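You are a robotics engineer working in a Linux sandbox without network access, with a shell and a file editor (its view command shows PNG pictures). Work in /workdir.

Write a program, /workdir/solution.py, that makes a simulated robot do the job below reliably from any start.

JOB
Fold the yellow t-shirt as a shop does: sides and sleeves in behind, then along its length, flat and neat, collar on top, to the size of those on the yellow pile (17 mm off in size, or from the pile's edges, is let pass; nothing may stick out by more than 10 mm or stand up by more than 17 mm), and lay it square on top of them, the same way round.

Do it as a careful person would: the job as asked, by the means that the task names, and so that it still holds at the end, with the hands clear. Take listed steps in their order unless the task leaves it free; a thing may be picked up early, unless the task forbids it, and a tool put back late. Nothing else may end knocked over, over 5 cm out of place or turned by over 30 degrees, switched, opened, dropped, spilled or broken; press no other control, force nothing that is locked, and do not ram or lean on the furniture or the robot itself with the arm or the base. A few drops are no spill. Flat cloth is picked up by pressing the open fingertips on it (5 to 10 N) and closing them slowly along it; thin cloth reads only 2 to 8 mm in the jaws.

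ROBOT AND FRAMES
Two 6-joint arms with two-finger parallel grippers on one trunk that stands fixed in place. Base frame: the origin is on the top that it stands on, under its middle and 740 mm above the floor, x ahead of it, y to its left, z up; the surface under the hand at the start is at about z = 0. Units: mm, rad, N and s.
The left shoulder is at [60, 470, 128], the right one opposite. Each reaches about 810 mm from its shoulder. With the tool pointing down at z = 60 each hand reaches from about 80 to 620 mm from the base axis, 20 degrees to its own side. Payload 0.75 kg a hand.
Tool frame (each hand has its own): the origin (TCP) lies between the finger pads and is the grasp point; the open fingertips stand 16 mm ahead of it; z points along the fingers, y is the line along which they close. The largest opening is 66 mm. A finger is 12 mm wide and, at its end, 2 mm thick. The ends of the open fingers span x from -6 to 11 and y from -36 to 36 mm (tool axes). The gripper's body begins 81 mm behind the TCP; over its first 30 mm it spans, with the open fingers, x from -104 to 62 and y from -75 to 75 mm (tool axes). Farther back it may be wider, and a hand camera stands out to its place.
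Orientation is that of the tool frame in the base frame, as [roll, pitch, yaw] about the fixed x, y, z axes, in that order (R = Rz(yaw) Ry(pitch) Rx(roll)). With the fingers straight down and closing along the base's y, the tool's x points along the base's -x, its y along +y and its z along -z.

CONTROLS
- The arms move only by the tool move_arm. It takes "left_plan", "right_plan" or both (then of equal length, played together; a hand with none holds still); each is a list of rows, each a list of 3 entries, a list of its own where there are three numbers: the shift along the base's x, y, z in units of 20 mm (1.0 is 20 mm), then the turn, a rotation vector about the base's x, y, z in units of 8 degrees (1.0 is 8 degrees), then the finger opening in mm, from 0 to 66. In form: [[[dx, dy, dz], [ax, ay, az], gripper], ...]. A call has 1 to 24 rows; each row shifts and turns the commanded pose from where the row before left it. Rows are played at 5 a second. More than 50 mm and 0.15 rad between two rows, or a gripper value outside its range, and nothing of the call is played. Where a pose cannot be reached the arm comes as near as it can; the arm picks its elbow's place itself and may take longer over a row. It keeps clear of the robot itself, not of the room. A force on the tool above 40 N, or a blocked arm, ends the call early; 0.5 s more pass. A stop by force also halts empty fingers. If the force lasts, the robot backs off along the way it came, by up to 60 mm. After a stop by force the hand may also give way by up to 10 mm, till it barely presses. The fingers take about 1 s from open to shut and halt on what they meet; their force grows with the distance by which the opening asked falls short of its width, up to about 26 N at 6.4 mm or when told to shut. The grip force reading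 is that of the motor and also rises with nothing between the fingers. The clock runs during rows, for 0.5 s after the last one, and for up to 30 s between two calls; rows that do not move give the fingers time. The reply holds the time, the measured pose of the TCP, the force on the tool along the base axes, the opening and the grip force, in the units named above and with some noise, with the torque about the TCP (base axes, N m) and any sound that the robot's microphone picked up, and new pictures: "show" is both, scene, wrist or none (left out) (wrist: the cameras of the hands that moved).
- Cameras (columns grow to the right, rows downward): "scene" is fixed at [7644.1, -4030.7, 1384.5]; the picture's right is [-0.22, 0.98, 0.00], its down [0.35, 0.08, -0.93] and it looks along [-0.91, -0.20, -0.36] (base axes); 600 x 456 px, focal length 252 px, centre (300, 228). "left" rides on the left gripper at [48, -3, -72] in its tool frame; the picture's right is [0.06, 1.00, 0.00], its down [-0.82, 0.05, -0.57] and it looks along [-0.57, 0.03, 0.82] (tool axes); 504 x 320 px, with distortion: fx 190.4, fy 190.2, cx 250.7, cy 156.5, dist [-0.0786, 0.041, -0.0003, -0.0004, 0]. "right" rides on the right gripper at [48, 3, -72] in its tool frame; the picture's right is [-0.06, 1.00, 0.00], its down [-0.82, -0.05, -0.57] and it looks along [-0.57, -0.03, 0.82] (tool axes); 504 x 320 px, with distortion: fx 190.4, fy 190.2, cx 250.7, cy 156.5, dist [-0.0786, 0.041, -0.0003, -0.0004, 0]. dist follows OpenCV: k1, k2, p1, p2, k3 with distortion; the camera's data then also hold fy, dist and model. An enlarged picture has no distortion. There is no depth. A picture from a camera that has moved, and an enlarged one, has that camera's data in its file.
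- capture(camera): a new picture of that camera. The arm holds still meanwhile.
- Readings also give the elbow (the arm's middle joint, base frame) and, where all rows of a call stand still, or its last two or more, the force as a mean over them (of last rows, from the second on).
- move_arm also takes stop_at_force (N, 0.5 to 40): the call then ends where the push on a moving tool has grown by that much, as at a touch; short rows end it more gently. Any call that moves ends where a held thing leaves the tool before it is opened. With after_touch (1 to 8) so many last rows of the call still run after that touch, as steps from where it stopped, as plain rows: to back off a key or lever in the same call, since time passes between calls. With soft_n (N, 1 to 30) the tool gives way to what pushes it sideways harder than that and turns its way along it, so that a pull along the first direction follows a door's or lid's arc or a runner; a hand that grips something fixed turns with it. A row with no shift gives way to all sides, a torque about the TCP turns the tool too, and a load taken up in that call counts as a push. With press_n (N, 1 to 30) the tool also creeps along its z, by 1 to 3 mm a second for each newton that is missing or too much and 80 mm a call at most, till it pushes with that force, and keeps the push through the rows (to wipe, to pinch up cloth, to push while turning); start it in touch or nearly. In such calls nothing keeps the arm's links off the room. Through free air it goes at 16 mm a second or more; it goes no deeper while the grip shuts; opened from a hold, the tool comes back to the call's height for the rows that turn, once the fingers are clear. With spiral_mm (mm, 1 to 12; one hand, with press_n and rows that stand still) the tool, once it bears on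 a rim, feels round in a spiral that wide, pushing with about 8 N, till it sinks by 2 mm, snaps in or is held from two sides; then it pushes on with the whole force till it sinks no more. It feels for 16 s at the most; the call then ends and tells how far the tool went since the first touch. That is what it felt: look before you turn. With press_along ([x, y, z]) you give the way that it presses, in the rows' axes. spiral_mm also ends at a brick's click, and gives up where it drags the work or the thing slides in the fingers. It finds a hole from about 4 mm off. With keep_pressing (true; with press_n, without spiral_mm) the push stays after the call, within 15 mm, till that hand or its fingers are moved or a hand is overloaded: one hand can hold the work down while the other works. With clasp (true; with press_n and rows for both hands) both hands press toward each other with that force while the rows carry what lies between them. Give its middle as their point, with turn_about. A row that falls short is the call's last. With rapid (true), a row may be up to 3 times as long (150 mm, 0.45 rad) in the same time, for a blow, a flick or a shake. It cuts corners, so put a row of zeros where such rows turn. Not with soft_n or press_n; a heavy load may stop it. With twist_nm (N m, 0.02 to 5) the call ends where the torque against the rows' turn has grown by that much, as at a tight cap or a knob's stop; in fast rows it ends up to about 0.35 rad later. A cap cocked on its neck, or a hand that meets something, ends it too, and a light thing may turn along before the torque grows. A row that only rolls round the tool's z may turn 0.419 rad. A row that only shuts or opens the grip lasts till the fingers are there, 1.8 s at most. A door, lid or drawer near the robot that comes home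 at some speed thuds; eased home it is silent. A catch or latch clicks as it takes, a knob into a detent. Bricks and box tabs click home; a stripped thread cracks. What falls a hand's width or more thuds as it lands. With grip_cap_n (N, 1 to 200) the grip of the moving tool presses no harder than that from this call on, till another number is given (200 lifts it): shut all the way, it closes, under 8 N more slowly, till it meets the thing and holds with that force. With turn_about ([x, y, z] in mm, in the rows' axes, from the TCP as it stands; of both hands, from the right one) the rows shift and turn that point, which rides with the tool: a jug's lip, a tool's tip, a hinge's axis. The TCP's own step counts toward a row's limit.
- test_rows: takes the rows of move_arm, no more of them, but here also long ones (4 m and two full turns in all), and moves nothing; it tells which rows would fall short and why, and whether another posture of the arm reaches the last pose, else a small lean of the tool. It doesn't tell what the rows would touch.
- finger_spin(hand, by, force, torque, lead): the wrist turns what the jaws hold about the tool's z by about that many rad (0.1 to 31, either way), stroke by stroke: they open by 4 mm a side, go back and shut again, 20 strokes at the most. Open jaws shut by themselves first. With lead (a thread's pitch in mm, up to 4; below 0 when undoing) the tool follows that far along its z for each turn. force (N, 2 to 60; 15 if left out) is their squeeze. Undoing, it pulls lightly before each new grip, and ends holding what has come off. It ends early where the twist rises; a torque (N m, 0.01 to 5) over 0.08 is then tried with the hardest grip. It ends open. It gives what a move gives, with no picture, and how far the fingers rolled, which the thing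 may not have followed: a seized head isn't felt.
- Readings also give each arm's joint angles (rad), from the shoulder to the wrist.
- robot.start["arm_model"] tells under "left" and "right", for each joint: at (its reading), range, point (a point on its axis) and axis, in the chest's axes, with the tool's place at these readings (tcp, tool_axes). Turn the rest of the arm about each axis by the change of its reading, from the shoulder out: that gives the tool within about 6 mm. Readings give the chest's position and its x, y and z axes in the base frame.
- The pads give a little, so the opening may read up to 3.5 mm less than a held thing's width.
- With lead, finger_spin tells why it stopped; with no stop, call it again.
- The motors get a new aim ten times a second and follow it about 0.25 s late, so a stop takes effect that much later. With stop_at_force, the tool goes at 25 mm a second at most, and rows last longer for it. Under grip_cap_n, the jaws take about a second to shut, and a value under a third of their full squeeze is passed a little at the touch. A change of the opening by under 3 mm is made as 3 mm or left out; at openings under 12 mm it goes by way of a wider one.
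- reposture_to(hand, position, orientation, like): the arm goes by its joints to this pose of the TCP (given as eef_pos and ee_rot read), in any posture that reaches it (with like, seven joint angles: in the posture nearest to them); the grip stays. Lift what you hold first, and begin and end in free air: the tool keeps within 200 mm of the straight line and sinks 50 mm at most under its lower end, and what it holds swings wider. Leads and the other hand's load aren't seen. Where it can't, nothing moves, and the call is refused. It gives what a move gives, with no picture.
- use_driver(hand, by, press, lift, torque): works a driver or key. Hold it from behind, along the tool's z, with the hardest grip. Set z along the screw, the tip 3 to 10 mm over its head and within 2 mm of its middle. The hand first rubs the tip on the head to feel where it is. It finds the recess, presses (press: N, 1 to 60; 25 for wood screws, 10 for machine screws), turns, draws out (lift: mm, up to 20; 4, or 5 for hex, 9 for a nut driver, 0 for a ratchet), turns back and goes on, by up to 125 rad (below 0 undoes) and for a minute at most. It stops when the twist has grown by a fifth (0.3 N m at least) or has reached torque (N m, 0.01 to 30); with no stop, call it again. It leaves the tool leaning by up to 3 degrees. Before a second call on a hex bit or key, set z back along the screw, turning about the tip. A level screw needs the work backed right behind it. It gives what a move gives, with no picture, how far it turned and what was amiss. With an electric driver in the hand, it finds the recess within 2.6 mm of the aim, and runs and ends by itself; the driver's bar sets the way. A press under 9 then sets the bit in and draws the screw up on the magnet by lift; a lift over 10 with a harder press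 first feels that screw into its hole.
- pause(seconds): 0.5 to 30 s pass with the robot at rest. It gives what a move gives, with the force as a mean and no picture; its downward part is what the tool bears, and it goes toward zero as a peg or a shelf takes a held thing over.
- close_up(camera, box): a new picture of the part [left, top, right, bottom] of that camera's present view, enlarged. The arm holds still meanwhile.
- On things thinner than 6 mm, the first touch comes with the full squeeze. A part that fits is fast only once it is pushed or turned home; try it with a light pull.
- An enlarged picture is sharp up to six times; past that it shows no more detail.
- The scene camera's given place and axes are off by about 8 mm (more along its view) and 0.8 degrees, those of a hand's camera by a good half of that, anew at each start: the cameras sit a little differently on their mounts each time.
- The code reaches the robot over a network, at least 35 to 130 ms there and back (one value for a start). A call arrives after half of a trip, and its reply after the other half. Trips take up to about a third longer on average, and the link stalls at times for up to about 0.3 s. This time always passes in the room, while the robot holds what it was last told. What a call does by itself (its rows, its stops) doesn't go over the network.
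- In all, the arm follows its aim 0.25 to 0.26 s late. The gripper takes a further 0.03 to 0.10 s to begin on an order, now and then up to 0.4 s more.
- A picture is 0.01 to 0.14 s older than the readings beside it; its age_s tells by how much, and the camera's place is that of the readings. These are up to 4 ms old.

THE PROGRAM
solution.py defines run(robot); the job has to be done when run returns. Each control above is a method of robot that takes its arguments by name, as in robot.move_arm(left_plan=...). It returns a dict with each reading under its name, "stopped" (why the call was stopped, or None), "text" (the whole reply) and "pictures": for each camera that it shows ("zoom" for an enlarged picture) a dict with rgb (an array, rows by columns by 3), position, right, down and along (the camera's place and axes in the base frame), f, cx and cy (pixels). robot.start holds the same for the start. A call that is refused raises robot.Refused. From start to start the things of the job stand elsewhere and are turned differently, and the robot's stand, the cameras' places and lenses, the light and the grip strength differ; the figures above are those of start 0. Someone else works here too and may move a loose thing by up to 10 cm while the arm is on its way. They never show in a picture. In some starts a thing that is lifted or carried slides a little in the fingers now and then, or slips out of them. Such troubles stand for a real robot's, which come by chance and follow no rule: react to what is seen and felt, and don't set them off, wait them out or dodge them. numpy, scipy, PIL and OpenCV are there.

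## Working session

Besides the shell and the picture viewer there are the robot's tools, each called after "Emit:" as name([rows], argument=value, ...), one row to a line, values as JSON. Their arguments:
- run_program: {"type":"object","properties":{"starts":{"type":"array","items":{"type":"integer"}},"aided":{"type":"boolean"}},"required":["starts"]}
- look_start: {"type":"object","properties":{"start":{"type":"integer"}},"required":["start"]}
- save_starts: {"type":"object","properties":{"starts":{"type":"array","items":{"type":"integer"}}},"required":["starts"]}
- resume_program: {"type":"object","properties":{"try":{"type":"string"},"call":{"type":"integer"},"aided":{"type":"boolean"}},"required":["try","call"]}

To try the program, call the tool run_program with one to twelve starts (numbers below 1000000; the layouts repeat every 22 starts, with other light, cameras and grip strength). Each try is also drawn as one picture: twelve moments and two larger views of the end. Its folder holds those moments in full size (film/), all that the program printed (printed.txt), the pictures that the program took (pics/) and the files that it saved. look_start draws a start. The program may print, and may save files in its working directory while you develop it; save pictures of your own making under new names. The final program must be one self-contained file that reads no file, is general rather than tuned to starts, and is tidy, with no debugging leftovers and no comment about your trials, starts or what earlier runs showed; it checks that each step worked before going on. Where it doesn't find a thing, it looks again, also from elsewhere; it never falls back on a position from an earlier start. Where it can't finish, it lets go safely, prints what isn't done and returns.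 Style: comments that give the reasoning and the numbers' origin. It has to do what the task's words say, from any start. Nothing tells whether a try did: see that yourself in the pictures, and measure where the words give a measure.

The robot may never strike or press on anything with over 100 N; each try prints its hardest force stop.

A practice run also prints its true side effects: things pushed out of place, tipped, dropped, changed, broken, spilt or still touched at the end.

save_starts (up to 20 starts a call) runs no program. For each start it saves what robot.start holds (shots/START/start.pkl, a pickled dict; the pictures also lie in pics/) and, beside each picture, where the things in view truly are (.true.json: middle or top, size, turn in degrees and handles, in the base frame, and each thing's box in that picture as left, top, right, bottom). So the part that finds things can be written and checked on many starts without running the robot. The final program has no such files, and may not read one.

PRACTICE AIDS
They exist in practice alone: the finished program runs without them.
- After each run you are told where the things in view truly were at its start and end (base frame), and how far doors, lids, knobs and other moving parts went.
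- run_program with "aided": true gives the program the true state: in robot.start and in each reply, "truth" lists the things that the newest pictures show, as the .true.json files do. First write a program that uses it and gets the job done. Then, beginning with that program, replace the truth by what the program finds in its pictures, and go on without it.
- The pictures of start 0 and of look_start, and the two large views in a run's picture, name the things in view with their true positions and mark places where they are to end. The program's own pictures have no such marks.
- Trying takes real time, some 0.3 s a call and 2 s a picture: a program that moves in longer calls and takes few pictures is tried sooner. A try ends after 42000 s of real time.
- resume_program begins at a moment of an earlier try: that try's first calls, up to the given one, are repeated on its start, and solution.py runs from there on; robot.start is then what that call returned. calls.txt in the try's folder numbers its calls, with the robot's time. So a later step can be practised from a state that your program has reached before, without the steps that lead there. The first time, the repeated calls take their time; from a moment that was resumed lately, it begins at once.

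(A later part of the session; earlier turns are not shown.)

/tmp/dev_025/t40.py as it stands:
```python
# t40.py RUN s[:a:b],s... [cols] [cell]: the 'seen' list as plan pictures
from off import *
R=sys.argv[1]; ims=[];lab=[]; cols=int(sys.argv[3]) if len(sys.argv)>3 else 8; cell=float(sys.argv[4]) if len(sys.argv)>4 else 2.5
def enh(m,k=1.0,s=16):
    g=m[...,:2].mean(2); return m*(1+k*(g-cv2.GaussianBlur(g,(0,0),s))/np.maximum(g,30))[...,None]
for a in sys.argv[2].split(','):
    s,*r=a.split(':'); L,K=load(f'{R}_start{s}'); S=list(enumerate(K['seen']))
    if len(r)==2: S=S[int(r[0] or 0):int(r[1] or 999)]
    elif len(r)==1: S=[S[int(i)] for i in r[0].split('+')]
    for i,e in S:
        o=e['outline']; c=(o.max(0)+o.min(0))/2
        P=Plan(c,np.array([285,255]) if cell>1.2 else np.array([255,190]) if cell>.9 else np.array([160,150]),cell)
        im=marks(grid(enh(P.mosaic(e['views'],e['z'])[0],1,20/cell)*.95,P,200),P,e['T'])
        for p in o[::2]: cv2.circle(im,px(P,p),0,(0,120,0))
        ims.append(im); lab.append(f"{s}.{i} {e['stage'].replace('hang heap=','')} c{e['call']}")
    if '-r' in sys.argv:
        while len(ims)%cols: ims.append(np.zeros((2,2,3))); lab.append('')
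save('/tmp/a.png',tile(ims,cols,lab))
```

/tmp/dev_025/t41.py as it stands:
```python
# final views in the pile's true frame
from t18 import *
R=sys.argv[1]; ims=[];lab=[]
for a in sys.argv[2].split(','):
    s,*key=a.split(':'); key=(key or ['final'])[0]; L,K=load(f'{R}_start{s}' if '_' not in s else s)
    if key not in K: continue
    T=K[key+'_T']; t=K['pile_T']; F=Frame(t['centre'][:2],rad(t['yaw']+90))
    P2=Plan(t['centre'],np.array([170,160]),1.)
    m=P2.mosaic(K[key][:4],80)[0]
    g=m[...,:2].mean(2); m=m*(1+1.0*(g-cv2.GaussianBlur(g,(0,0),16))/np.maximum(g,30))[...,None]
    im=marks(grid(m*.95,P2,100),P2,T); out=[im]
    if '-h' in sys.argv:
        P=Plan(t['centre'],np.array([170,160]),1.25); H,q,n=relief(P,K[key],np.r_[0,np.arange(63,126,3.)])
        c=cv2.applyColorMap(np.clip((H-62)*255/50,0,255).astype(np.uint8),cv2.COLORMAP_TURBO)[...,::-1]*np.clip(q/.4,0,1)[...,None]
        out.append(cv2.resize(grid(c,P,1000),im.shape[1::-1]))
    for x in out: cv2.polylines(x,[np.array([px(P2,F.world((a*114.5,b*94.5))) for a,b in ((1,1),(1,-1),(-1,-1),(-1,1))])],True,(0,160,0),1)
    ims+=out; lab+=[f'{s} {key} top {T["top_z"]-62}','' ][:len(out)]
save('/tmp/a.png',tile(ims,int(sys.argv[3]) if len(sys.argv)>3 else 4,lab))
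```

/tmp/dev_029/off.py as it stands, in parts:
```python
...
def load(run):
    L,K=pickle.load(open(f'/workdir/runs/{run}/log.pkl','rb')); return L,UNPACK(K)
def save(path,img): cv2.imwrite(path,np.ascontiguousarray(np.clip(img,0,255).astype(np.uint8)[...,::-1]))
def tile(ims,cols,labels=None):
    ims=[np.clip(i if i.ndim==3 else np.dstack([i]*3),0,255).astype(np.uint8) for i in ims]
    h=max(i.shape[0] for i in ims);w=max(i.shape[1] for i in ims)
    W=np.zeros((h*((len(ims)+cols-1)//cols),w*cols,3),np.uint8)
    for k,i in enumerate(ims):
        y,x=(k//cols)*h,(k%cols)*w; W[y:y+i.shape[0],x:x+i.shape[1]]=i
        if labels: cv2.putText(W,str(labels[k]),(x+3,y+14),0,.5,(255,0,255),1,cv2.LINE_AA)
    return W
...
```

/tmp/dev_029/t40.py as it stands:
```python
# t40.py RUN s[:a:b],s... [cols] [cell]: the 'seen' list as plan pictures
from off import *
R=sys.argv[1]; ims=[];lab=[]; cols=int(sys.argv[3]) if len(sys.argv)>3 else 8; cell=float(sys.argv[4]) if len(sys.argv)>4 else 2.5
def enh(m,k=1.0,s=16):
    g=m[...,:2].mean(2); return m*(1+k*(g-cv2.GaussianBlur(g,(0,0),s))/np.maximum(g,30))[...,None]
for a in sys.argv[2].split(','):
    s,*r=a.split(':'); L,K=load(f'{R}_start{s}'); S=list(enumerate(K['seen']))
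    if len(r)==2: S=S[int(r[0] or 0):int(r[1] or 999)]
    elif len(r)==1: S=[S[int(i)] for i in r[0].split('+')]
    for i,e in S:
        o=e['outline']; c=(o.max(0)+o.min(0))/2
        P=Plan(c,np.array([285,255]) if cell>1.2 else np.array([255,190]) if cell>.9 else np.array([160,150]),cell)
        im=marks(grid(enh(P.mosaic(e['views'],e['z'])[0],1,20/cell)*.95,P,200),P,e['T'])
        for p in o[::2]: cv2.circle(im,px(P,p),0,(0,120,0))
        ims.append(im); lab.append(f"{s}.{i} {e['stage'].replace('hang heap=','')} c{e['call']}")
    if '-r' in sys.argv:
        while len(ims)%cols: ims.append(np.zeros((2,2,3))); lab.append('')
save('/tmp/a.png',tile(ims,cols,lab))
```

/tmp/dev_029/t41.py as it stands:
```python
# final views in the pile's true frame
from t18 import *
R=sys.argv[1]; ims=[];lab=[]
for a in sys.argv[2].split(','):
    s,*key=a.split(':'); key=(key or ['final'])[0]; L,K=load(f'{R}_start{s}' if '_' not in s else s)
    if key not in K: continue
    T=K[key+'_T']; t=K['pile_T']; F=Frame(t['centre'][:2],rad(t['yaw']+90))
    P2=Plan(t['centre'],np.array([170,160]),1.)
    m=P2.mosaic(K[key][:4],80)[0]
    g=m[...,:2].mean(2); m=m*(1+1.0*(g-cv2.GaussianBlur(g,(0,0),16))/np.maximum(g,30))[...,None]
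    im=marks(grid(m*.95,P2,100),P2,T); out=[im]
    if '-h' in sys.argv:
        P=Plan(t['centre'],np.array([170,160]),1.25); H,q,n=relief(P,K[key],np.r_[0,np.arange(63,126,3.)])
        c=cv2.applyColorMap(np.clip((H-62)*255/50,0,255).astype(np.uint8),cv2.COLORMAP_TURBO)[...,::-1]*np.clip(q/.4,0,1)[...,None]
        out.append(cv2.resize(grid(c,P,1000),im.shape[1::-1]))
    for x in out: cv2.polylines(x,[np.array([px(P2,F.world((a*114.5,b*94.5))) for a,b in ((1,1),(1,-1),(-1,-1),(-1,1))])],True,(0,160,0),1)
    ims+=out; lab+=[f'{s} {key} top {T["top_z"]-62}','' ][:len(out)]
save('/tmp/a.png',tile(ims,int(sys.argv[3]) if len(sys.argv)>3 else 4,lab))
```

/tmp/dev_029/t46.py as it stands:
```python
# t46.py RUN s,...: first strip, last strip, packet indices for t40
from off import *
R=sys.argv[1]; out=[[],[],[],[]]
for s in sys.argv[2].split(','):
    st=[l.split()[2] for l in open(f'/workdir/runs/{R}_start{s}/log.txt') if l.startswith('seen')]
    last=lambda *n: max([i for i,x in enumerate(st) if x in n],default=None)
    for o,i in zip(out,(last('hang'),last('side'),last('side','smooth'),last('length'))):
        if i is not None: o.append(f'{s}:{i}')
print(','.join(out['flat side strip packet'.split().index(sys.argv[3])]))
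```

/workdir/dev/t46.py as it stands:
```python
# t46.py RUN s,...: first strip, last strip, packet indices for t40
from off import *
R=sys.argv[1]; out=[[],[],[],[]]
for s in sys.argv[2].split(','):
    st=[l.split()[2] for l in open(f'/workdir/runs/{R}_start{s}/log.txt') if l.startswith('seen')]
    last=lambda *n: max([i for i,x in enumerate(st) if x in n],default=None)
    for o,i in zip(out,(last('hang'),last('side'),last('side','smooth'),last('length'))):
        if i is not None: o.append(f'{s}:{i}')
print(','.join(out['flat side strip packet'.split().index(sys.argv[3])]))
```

Emit:
run_program(starts=[242,243,244,245,260,247,248,249,250,251,252,255], aided=true)

```text
start 242: the program ran to its end; ended at 348 s after 405 calls; force stops 0; side effects: none; picture: runs/030_start242/film.png
truly, at the start (base frame, mm): yellow t-shirt middle [137.0, 153.0, 24.0], its own corners (two of the hem, then the upper outer ends) [[125.0, 181.0, 1.0], [117.0, 157.0, 1.0], [169.0, 108.0, 1.0], [55.0, 154.0, 7.0]], the middle of its top edge [197.0, 163.0, 10.0], 23% lying open; tape roll middle [491.0, -406.0, 24.0], turned -88.0 degrees; forme leaflet middle [521.0, -697.0, 133.0], turned 2.0 degrees; card box middle [720.0, -378.0, 18.0], turned 100.0 degrees
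truly, at the end (base frame, mm): yellow t-shirt middle [156.0, -208.0, 76.0], its own corners (two of the hem, then the upper outer ends) [[216.0, -125.0, 74.0], [251.0, -219.0, 84.0], [219.0, -186.0, 72.0], [141.0, -176.0, 67.0]], the middle of its top edge [233.0, -138.0, 67.0], 29% lying open; folded yellow t-shirt middle [167.0, -211.0, 52.0], turned -59.0 degrees; folded yellow t-shirt middle [166.0, -216.0, 31.0], turned -58.0 degrees; folded yellow t-shirt middle [174.0, -218.0, 10.0], turned -60.0 degrees

start 243: the program ran to its end; ended at 394 s after 444 calls; force stops 0; side effects: none; picture: runs/030_start243/film.png
truly, at the start (base frame, mm): yellow t-shirt middle [175.0, 46.0, 24.0], its own corners (two of the hem, then the upper outer ends) [[181.0, 76.0, 1.0], [161.0, 61.0, 1.0], [177.0, -8.0, 1.0], [108.0, 93.0, 7.0]], the middle of its top edge [231.0, 22.0, 10.0], 23% lying open; tape roll middle [490.0, -533.0, 24.0], turned -94.0 degrees; folded yellow t-shirt middle [198.0, -218.0, 10.0], turned -111.0 degrees; card box middle [721.0, -528.0, 18.0], turned 94.0 degrees; forme leaflet middle [491.0, -825.0, 133.0], turned -4.0 degrees
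truly, at the end (base frame, mm): yellow t-shirt middle [193.0, -207.0, 81.0], its own corners (two of the hem, then the upper outer ends) [[252.0, -213.0, 80.0], [239.0, -256.0, 73.0], [197.0, -299.0, 95.0], [186.0, -170.0, 71.0]], the middle of its top edge [281.0, -198.0, 64.0], 23% lying open; folded yellow t-shirt middle [197.0, -209.0, 52.0], turned -109.0 degrees; folded yellow t-shirt middle [194.0, -212.0, 31.0], turned -108.0 degrees; folded yellow t-shirt middle [198.0, -218.0, 10.0], turned -111.0 degrees

start 244: the program ran to its end; ended at 396 s after 417 calls; force stops 0; side effects: none; picture: runs/030_start244/film.png
truly, at the start (base frame, mm): tape roll middle [543.0, -297.0, 24.0], turned -76.0 degrees; forme leaflet middle [634.0, -574.0, 133.0], turned 14.0 degrees; folded yellow t-shirt middle [255.0, -171.0, 52.0], turned -82.0 degrees; folded yellow t-shirt middle [255.0, -176.0, 31.0], turned -81.0 degrees; folded yellow t-shirt middle [262.0, -182.0, 10.0], turned -84.0 degrees; wood type e block middle [489.0, -815.0, 12.0], turned 14.0 degrees; flower ornament middle [425.0, -831.0, 12.0], turned 14.0 degrees; wood type f block middle [361.0, -848.0, 12.0], turned 14.0 degrees
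truly, at the end (base frame, mm): yellow t-shirt middle [251.0, -166.0, 77.0], its own corners (two of the hem, then the upper outer ends) [[330.0, -136.0, 76.0], [338.0, -189.0, 74.0], [294.0, -207.0, 71.0], [249.0, -111.0, 71.0]], the middle of its top edge [356.0, -133.0, 64.0], 27% lying open; folded yellow t-shirt middle [255.0, -171.0, 52.0], turned -82.0 degrees; folded yellow t-shirt middle [255.0, -176.0, 31.0], turned -81.0 degrees

start 245: the program ran to its end; ended at 325 s after 385 calls; force stops 0; side effects: none; picture: runs/030_start245/film.png
truly, at the start (base frame, mm): tape roll middle [561.0, -355.0, 24.0], turned -83.0 degrees; forme leaflet middle [617.0, -641.0, 133.0], turned 7.0 degrees; folded yellow t-shirt middle [175.0, -168.0, 52.0], turned -98.0 degrees; folded yellow t-shirt middle [173.0, -173.0, 31.0], turned -97.0 degrees; folded yellow t-shirt middle [178.0, -177.0, 10.0], turned -100.0 degrees; wood type e block middle [443.0, -862.0, 12.0], turned 7.0 degrees
truly, at the end (base frame, mm): yellow t-shirt middle [173.0, -171.0, 84.0], its own corners (two of the hem, then the upper outer ends) [[249.0, -145.0, 74.0], [209.0, -192.0, 70.0], [222.0, -215.0, 93.0], [181.0, -100.0, 80.0]], the middle of its top edge [257.0, -171.0, 64.0], 22% lying open; folded yellow t-shirt middle [175.0, -168.0, 52.0], turned -98.0 degrees; folded yellow t-shirt middle [173.0, -173.0, 31.0], turned -97.0 degrees; folded yellow t-shirt middle [178.0, -177.0, 10.0], turned -100.0 degrees

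start 260: the program ran to its end; ended at 361 s after 391 calls; force stops 0; side effects: none; picture: runs/030_start260/film.png
truly, at the start (base frame, mm): yellow t-shirt middle [174.0, 44.0, 24.0], its own corners (two of the hem, then the upper outer ends) [[161.0, 72.0, 1.0], [154.0, 48.0, 1.0], [207.0, 1.0, 1.0], [92.0, 43.0, 7.0]], the middle of its top edge [234.0, 57.0, 10.0], 23% lying open; tape roll middle [502.0, -528.0, 24.0], turned -90.0 degrees; folded yellow t-shirt middle [251.0, -228.0, 52.0], turned -61.0 degrees; folded yellow t-shirt middle [249.0, -233.0, 31.0], turned -60.0 degrees; folded yellow t-shirt middle [257.0, -235.0, 10.0], turned -63.0 degrees; card box middle [732.0, -507.0, 18.0], turned 98.0 degrees; forme leaflet middle [523.0, -819.0, 133.0], turned 0.0 degrees
truly, at the end (base frame, mm): yellow t-shirt middle [248.0, -199.0, 79.0], its own corners (two of the hem, then the upper outer ends) [[308.0, -159.0, 76.0], [316.0, -107.0, 69.0], [341.0, -187.0, 63.0], [217.0, -120.0, 69.0]], the middle of its top edge [338.0, -151.0, 73.0], 26% lying open; folded yellow t-shirt middle [251.0, -228.0, 52.0], turned -61.0 degrees; folded yellow t-shirt middle [249.0, -233.0, 31.0], turned -60.0 degrees; folded yellow t-shirt middle [257.0, -235.0, 10.0], turned -63.0 degrees

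start 247: the program ran to its end; ended at 416 s after 479 calls; force stops 0; side effects: none; picture: runs/030_start247/film.png
truly, at the start (base frame, mm): yellow t-shirt middle [175.0, 26.0, 24.0], its own corners (two of the hem, then the upper outer ends) [[165.0, 55.0, 1.0], [155.0, 32.0, 1.0], [201.0, -22.0, 1.0], [93.0, 37.0, 7.0]], the middle of its top edge [235.0, 29.0, 10.0], 23% lying open; folded yellow t-shirt middle [197.0, -212.0, 52.0], turned -124.0 degrees; folded yellow t-shirt middle [194.0, -207.0, 31.0], turned -123.0 degrees; folded yellow t-shirt middle [196.0, -216.0, 10.0], turned -126.0 degrees
truly, at the end (base frame, mm): yellow t-shirt middle [174.0, -211.0, 82.0], its own corners (two of the hem, then the upper outer ends) [[156.0, -218.0, 64.0], [200.0, -241.0, 69.0], [161.0, -196.0, 64.0], [252.0, -178.0, 63.0]], the middle of its top edge [257.0, -239.0, 72.0], 27% lying open; folded yellow t-shirt middle [198.0, -212.0, 52.0], turned -124.0 degrees; folded yellow t-shirt middle [194.0, -207.0, 31.0], turned -123.0 degrees; folded yellow t-shirt middle [196.0, -216.0, 10.0], turned -126.0 degrees

start 248: the program ran to its end; ended at 380 s after 449 calls; force stops 0; side effects: none; picture: runs/030_start248/film.png
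truly, at the start (base frame, mm): tape roll middle [328.0, -565.0, 24.0], turned -104.0 degrees; card box middle [556.0, -602.0, 18.0], turned 84.0 degrees; forme leaflet middle [277.0, -853.0, 133.0], turned -14.0 degrees
truly, at the end (base frame, mm): yellow t-shirt middle [207.0, -169.0, 76.0], its own corners (two of the hem, then the upper outer ends) [[297.0, -169.0, 79.0], [297.0, -246.0, 79.0], [239.0, -240.0, 71.0], [249.0, -87.0, 73.0]], the middle of its top edge [304.0, -204.0, 71.0], 28% lying open; folded yellow t-shirt middle [203.0, -176.0, 52.0], turned -103.0 degrees; folded yellow t-shirt middle [205.0, -175.0, 31.0], turned -102.0 degrees; folded yellow t-shirt middle [206.0, -183.0, 10.0], turned -105.0 degrees

start 249: the program ran to its end; ended at 342 s after 443 calls; force stops 0; side effects: none; picture: runs/030_start249/film.png
truly, at the start (base frame, mm): yellow t-shirt middle [133.0, 127.0, 24.0], its own corners (two of the hem, then the upper outer ends) [[142.0, 156.0, 1.0], [120.0, 143.0, 1.0], [128.0, 73.0, 1.0], [71.0, 182.0, 7.0]], the middle of its top edge [185.0, 97.0, 10.0], 23% lying open; tape roll middle [468.0, -520.0, 24.0], turned -97.0 degrees; card box middle [699.0, -528.0, 18.0], turned 91.0 degrees; forme leaflet middle [452.0, -811.0, 133.0], turned -7.0 degrees; folded yellow t-shirt middle [226.0, -151.0, 52.0], turned -99.0 degrees
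truly, at the end (base frame, mm): yellow t-shirt middle [199.0, -128.0, 70.0], its own corners (two of the hem, then the upper outer ends) [[160.0, 47.0, 6.0], [224.0, -96.0, 75.0], [192.0, -193.0, 63.0], [272.0, -74.0, 66.0]], the middle of its top edge [309.0, -159.0, 64.0], 35% lying open; folded yellow t-shirt middle [226.0, -151.0, 52.0], turned -99.0 degrees; folded yellow t-shirt middle [225.0, -152.0, 31.0], turned -98.0 degrees

start 250: the program ran to its end; ended at 364 s after 415 calls; force stops 0; side effects: none; picture: runs/030_start250/film.png
truly, at the start (base frame, mm): yellow t-shirt middle [176.0, 233.0, 24.0], its own corners (two of the hem, then the upper outer ends) [[183.0, 263.0, 1.0], [162.0, 249.0, 1.0], [173.0, 179.0, 1.0], [112.0, 285.0, 7.0]], the middle of its top edge [229.0, 205.0, 10.0], 24% lying open; tape roll middle [467.0, -464.0, 24.0], turned -94.0 degrees; forme leaflet middle [465.0, -756.0, 133.0], turned -4.0 degrees; folded yellow t-shirt middle [239.0, -199.0, 52.0], turned -126.0 degrees; card box middle [698.0, -461.0, 18.0], turned 94.0 degrees; folded yellow t-shirt middle [236.0, -194.0, 31.0], turned -125.0 degrees; folded yellow t-shirt middle [237.0, -202.0, 10.0], turned -128.0 degrees
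truly, at the end (base frame, mm): yellow t-shirt middle [255.0, -185.0, 77.0], its own corners (two of the hem, then the upper outer ends) [[296.0, -216.0, 79.0], [262.0, -266.0, 71.0], [317.0, -226.0, 81.0], [337.0, -159.0, 63.0]], the middle of its top edge [367.0, -227.0, 51.0], 29% lying open; folded yellow t-shirt middle [239.0, -199.0, 52.0], turned -126.0 degrees; folded yellow t-shirt middle [236.0, -194.0, 31.0], turned -125.0 degrees; folded yellow t-shirt middle [237.0, -202.0, 10.0], turned -128.0 degrees

start 251: the program ran to its end; ended at 354 s after 408 calls; force stops 0; side effects: none; picture: runs/030_start251/film.png
truly, at the start (base frame, mm): yellow t-shirt middle [161.0, 97.0, 24.0], its own corners (two of the hem, then the upper outer ends) [[140.0, 119.0, 1.0], [141.0, 93.0, 1.0], [206.0, 66.0, 1.0], [83.0, 70.0, 7.0]], the middle of its top edge [214.0, 127.0, 10.0], 23% lying open; tape roll middle [545.0, -455.0, 24.0], turned -84.0 degrees; forme leaflet middle [595.0, -743.0, 133.0], turned 6.0 degrees; card box middle [772.0, -411.0, 18.0], turned 104.0 degrees
truly, at the end (base frame, mm): yellow t-shirt middle [119.0, -224.0, 81.0], its own corners (two of the hem, then the upper outer ends) [[207.0, -186.0, 68.0], [174.0, -277.0, 72.0], [102.0, -252.0, 71.0], [118.0, -162.0, 80.0]], the middle of its top edge [207.0, -230.0, 64.0], 24% lying open; folded yellow t-shirt middle [125.0, -231.0, 52.0], turned -97.0 degrees; folded yellow t-shirt middle [124.0, -237.0, 31.0], turned -95.0 degrees; folded yellow t-shirt middle [129.0, -242.0, 10.0], turned -98.0 degrees

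start 252: the program ran to its end; ended at 378 s after 394 calls; force stops 0; side effects: none; picture: runs/030_start252/film.png
truly, at the start (base frame, mm): yellow t-shirt middle [124.0, 121.0, 24.0], its own corners (two of the hem, then the upper outer ends) [[115.0, 150.0, 1.0], [104.0, 128.0, 1.0], [150.0, 73.0, 1.0], [42.0, 133.0, 7.0]], the middle of its top edge [184.0, 124.0, 10.0], 23% lying open; tape roll middle [567.0, -378.0, 24.0], turned -77.0 degrees; forme leaflet middle [654.0, -656.0, 133.0], turned 13.0 degrees; folded yellow t-shirt middle [201.0, -210.0, 52.0], turned -96.0 degrees; folded yellow t-shirt middle [198.0, -212.0, 31.0], turned -95.0 degrees; folded yellow t-shirt middle [203.0, -216.0, 10.0], turned -97.0 degrees
truly, at the end (base frame, mm): yellow t-shirt middle [199.0, -206.0, 78.0], its own corners (two of the hem, then the upper outer ends) [[279.0, -176.0, 75.0], [281.0, -240.0, 73.0], [246.0, -265.0, 90.0], [207.0, -141.0, 72.0]], the middle of its top edge [306.0, -204.0, 72.0], 25% lying open; folded yellow t-shirt middle [201.0, -210.0, 52.0], turned -96.0 degrees; folded yellow t-shirt middle [198.0, -212.0, 31.0], turned -95.0 degrees; folded yellow t-shirt middle [203.0, -216.0, 10.0], turned -97.0 degrees

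start 255: the program ran to its end; ended at 338 s after 376 calls; force stops 0; side effects: none; picture: runs/030_start255/film.png
truly, at the start (base frame, mm): yellow t-shirt middle [195.0, 89.0, 24.0], its own corners (two of the hem, then the upper outer ends) [[177.0, 113.0, 1.0], [174.0, 88.0, 1.0], [235.0, 52.0, 1.0], [114.0, 73.0, 7.0]], the middle of its top edge [251.0, 112.0, 10.0], 24% lying open; tape roll middle [531.0, -497.0, 24.0], turned -90.0 degrees; folded yellow t-shirt middle [229.0, -265.0, 52.0], turned -118.0 degrees; folded yellow t-shirt middle [225.0, -260.0, 31.0], turned -117.0 degrees; folded yellow t-shirt middle [228.0, -268.0, 10.0], turned -120.0 degrees; forme leaflet middle [552.0, -788.0, 133.0], turned 0.0 degrees; card box middle [761.0, -476.0, 18.0], turned 98.0 degrees
truly, at the end (base frame, mm): yellow t-shirt middle [220.0, -265.0, 80.0], its own corners (two of the hem, then the upper outer ends) [[323.0, -266.0, 73.0], [266.0, -310.0, 75.0], [235.0, -268.0, 78.0], [240.0, -220.0, 73.0]], the middle of its top edge [309.0, -295.0, 64.0], 25% lying open; folded yellow t-shirt middle [229.0, -265.0, 52.0], turned -118.0 degrees; folded yellow t-shirt middle [225.0, -260.0, 31.0], turned -117.0 degrees; folded yellow t-shirt middle [228.0, -268.0, 10.0], turned -120.0 degrees
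```

```bash
cd /workdir/dev; S=242,244,260,248,250,252,243,245,247,249,251,255; for s in ${S//,/ }; do echo "## $s $(grep -o "variant.*" ../runs/030_start$s/log.txt | tr -d "':,") $(grep "=====\|TROUBLE\|CRASH" ../runs/030_start$s/log.txt | awk '{printf "%s ", substr($2,1,2) ($2=="hang"? substr($4,5):"")}') $(grep "^lifted" ../runs/030_start$s/log.txt | cut -c7- | tr -d '\n') $(grep "^hang" ../runs/030_start$s/log.txt | tail -1| grep -o '\[[0-9.]*, [0-9.]*\]$')"; done; python3 t41.py 030 $S 6; python3 -c "
import cv2; a=cv2.imread('/tmp/a.png'); cv2.imwrite('/tmp/b.png',cv2.resize(a,None,fx=.88,fy=.88,interpolation=cv2.INTER_AREA))"; python3 t40.py 030 $(python3 t46.py 030 $S packet) 6 .89; python3 -c "
import cv2; a=cv2.imread('/tmp/a.png'); cv2.imwrite('/tmp/a.png',cv2.resize(a,None,fx=.78,fy=.78,interpolation=cv2.INTER_AREA))"
```

```text
## 242 variant {sscoop 6 low 60 kind F bite 30 thick 5 scoop 8} ha-1 ha1 si si si sm sm sm sm le st   [3.4, 2.9] [8.4, 6.7] [7.7, 6.5]
## 244 variant {sscoop 25 low 60 kind F bite 34 thick 7 scoop 30} ha-1 ha1 ha1 ha1 si si si le st   [3.1, 3.3] [6.8, 6.8] [6.8, 6.6]
## 260 variant {sscoop 6 low 60 kind F bite 36 thick 22 scoop 28} ha-1 ha1 ha-1 ha1 si si si le st   [2.2, 3.2] [6.7, 1.3] [6.7, 0.5]
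## 248 variant {sscoop 25 low 100 kind F bite 30 thick 5 scoop 8} ha-1 ha1 ha-1 ha1 si si si sm sm le st   [3.2, 3.2] [6.9, 4.6] [6.9, 3.0]
## 250 variant {sscoop 6 low 100 kind F bite 34 thick 7 scoop 30} ha-1 ha1 ha1 si si si le le st   [4.4, 3.8] [7.4, 2.2] [7.4, 2.0]
## 252 variant {sscoop 25 low 100 kind F bite 36 thick 22 scoop 28} ha-1 ha1 ha1 si si si le le st   [4.3, 3.0] [6.9, 7.3] [6.9, 7.3]
## 243 variant {sscoop 6 low 60 kind S bite 36 thick 5.5 scoop 30} ha-1 ha1 ha-1 ha1 si si si le st st   [3.5, 3.6] [7.4, 4.3] [7.8, 7.7] [7.8, 7.7]
## 245 variant {sscoop 25 low 60 kind S bite 44 thick 5.5 scoop 30} ha-1 ha1 si si si le st st   [4.3, 3.7] [7.1, 6.5] [8.4, 6.8] [8.4, 6.8]
## 247 variant {sscoop 6 low 60 kind S bite 40 thick 4 scoop 14} ha-1 ha1 si si si sm sm sm sm le st st   [3.6, 3.6] [3.6, 6.5] [6.5, 4.6] [6.5, 4.6]
## 249 variant {sscoop 25 low 100 kind S bite 36 thick 5.5 scoop 30} ha-1 ha1 si si si sm le st st   [5.2, 3.8] [6.0, 4.2] [6.8, 4.8] [6.8, 4.8]
## 251 variant {sscoop 6 low 100 kind S bite 44 thick 5.5 scoop 30} ha-1 ha1 si si si sm sm le st st   [2.7, 3.4] [6.7, 6.8] [8.4, 7.4] [8.2, 7.4]
## 255 variant {sscoop 25 low 100 kind S bite 40 thick 4 scoop 14} ha-1 ha1 si si si le st st   [2.5, 3.0] [6.2, 6.5] [6.8, 6.8] [6.5, 6.8]
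```

View /tmp/a.png

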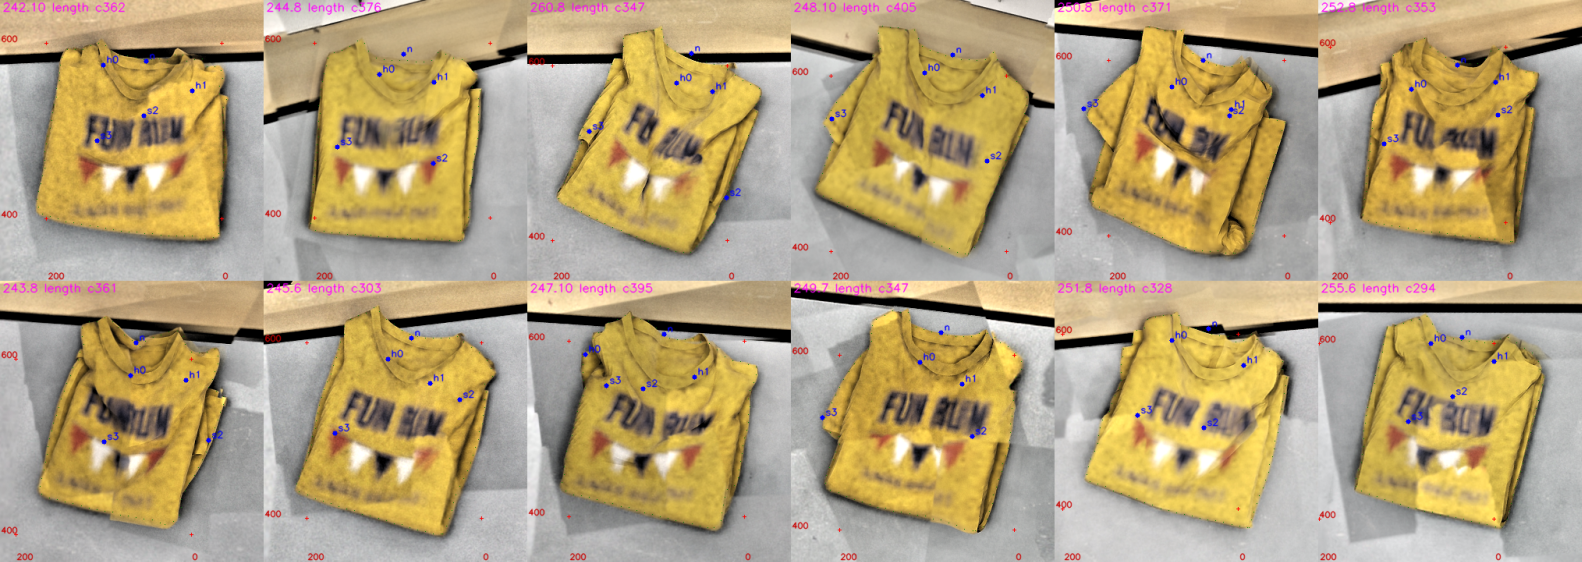

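View /tmp/b.png

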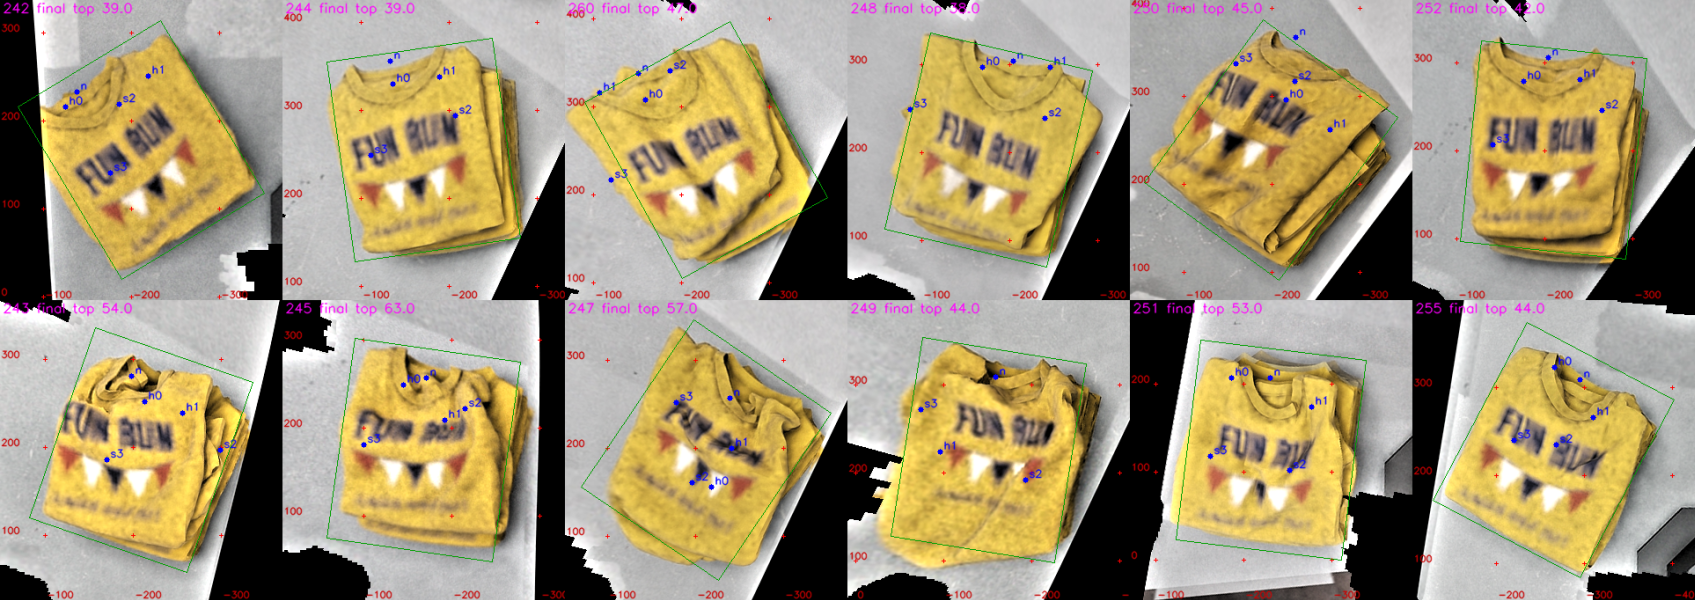

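```bash
cd /workdir/dev; cat t18.py; for s in 242 244 248 252; do grep "^final\|^packet" ../runs/030_start$s/log.txt | sed 's/\.0//g' | cut -c1-200; grep "^hang" ../runs/030_start$s/log.txt | head -1 | sed 's/\.0//g'; done; python3 t41.py 030 242,244,248,252 4 -h; cp /tmp/a.png /tmp/b.png; python3 - <<'EOF'
from off import *
ims=[];lab=[]
for s in (242,244,252,248):
    L,K=load(f'030_start{s}')
    for k in (1,3,4,5):
        v=K['hang'][k]; ims.append(v.rgb[0:220,60:440]); lab.append(f'{s} {k//2} {v.hand}')
save('/tmp/a.png',tile(ims,4,lab))
EOF
```

```text
from off import *
import time
def relief(P,views,zs,win=5.):
    groups={}
    for v in views: groups.setdefault((v.hand,tuple(v.joints.round(3))),[]).append(v)
    sc=[]
    for z in zs:
        ims=[]
        for g in groups.values():
            lay=[P.lay(v,z) for v in g]
            w=np.array([l[1] for l in lay]).astype(float)**6; 
            gs=np.array([np.log(l[0][...,:2].mean(2).clip(5)) for l in lay])
            hp=np.array([cv2.GaussianBlur(x,(0,0),1.0/P.cell)-cv2.GaussianBlur(x,(0,0),4/P.cell) for x in gs])
            a=((hp*w).sum(0)/(w.sum(0)+1e-30)).astype(np.float32); ok=(np.max([l[1] for l in lay],0)>.1).astype(np.float32)
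            a=a/np.sqrt(cv2.GaussianBlur(a*a,(0,0),win/P.cell)+1e-6)
            ims.append((a*ok,ok))
        num=0;den=0
        for (a,oa),(b,ob) in itertools.combinations(ims,2):
            num=num+a*b; den=den+oa*ob
        sc.append(cv2.GaussianBlur(num,(0,0),win/P.cell)/(cv2.GaussianBlur(den,(0,0),win/P.cell)+.2))
    sc=np.array(sc); return np.array(zs)[sc.argmax(0)],sc.max(0),len(groups)
if __name__=='__main__':
    R=sys.argv[1]; S=[int(x) for x in sys.argv[2].split(',')]; key=sys.argv[3]
    ims=[];lab=[]
    for s in S:
        L,K=load(f'{R}_start{s}'); T=K[key+'_T']; t=time.time()
        P=Plan(T['centre'],np.array([150,140]),1.25)
        H,q,n=relief(P,K[key],np.arange(-4,70,2.))
        m=P.mosaic(K[key],18)[0]
        g=m[...,:2].mean(2); m=m*(1+1.2*(g-cv2.GaussianBlur(g,(0,0),12))/np.maximum(g,30))[...,None]
        c=cv2.applyColorMap(np.clip(H*4,0,255).astype(np.uint8),cv2.COLORMAP_TURBO)[...,::-1]*np.clip(q/.5,0,1)[...,None]
        ims+=[marks(grid(m*.95,P,100),P,T),grid(c,P,100)]; lab+=[f'{s} {T["top_z"]}',f'n={n} {time.time()-t:.0f}s']
    save('/tmp/a.png',tile(ims,6,lab))
packet [120.35 139.68] -0.12 208 [208. 209. 206. 204. 205. 202. 196. 192. 193.]
final top 101 local [[79, 108], [-101, 100], [-101, -90], [92, -94]] own [[89, 46], [68, -52], [59, -7], [-1, 43]] neck [96.63 25.55]
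hang ([[269, -107, 21], [318, -187, 47], [296, -144, 59], [252, -113, 114]], [280, -113, 22], [288, -132, 123]) [8.2, 6.7]
packet [104.1  177.86] -0.19 223 [163. 178. 183. 181. 181. 182. 184. 185. 182. 180.]
final top 101 local [[-105, 85], [-97, -76], [107, -63], [89, 106]] own [[77, 24], [77, -29], [31, -41], [1, 61]] neck [103.47  23.23]
hang ([[397, -132, 73], [410, -167, 53], [416, -184, 106], [394, -95, 159]], [416, -126, 51], [413, -138, 155]) [6.6, 6.6]
packet [150.28 204.98] -0.27 227 [166. 196. 195. 195. 208. 212. 210. 205. 198. 186.]
final top 100 local [[-85, 103], [-107, -63], [70, -117], [97, 100]] own [[88, 27], [105, -48], [47, -56], [22, 96]] neck [102.46  -5.77]
hang ([[341, -192, 43], [334, -254, 23], [328, -257, 83], [411, -148, 114]], [368, -208, 34], [360, -210, 134]) [6.9, 3]
packet [1197 135.89] -0.19 218 [177. 178. 179. 179. 180. 182. 181. 177. 170. 166.]
final top 104 local [[-97, 83], [-82, -76], [103, -83], [102, 85]] own [[77, 42], [85, -21], [52, -50], [1, 70]] neck [106.12  16.93]
hang ([[346, -202, 45], [364, -259, 50], [392, -283, 91], [358, -167, 120]], [382, -236, 27], [359, -229, 132]) [6.9, 7.3]
```

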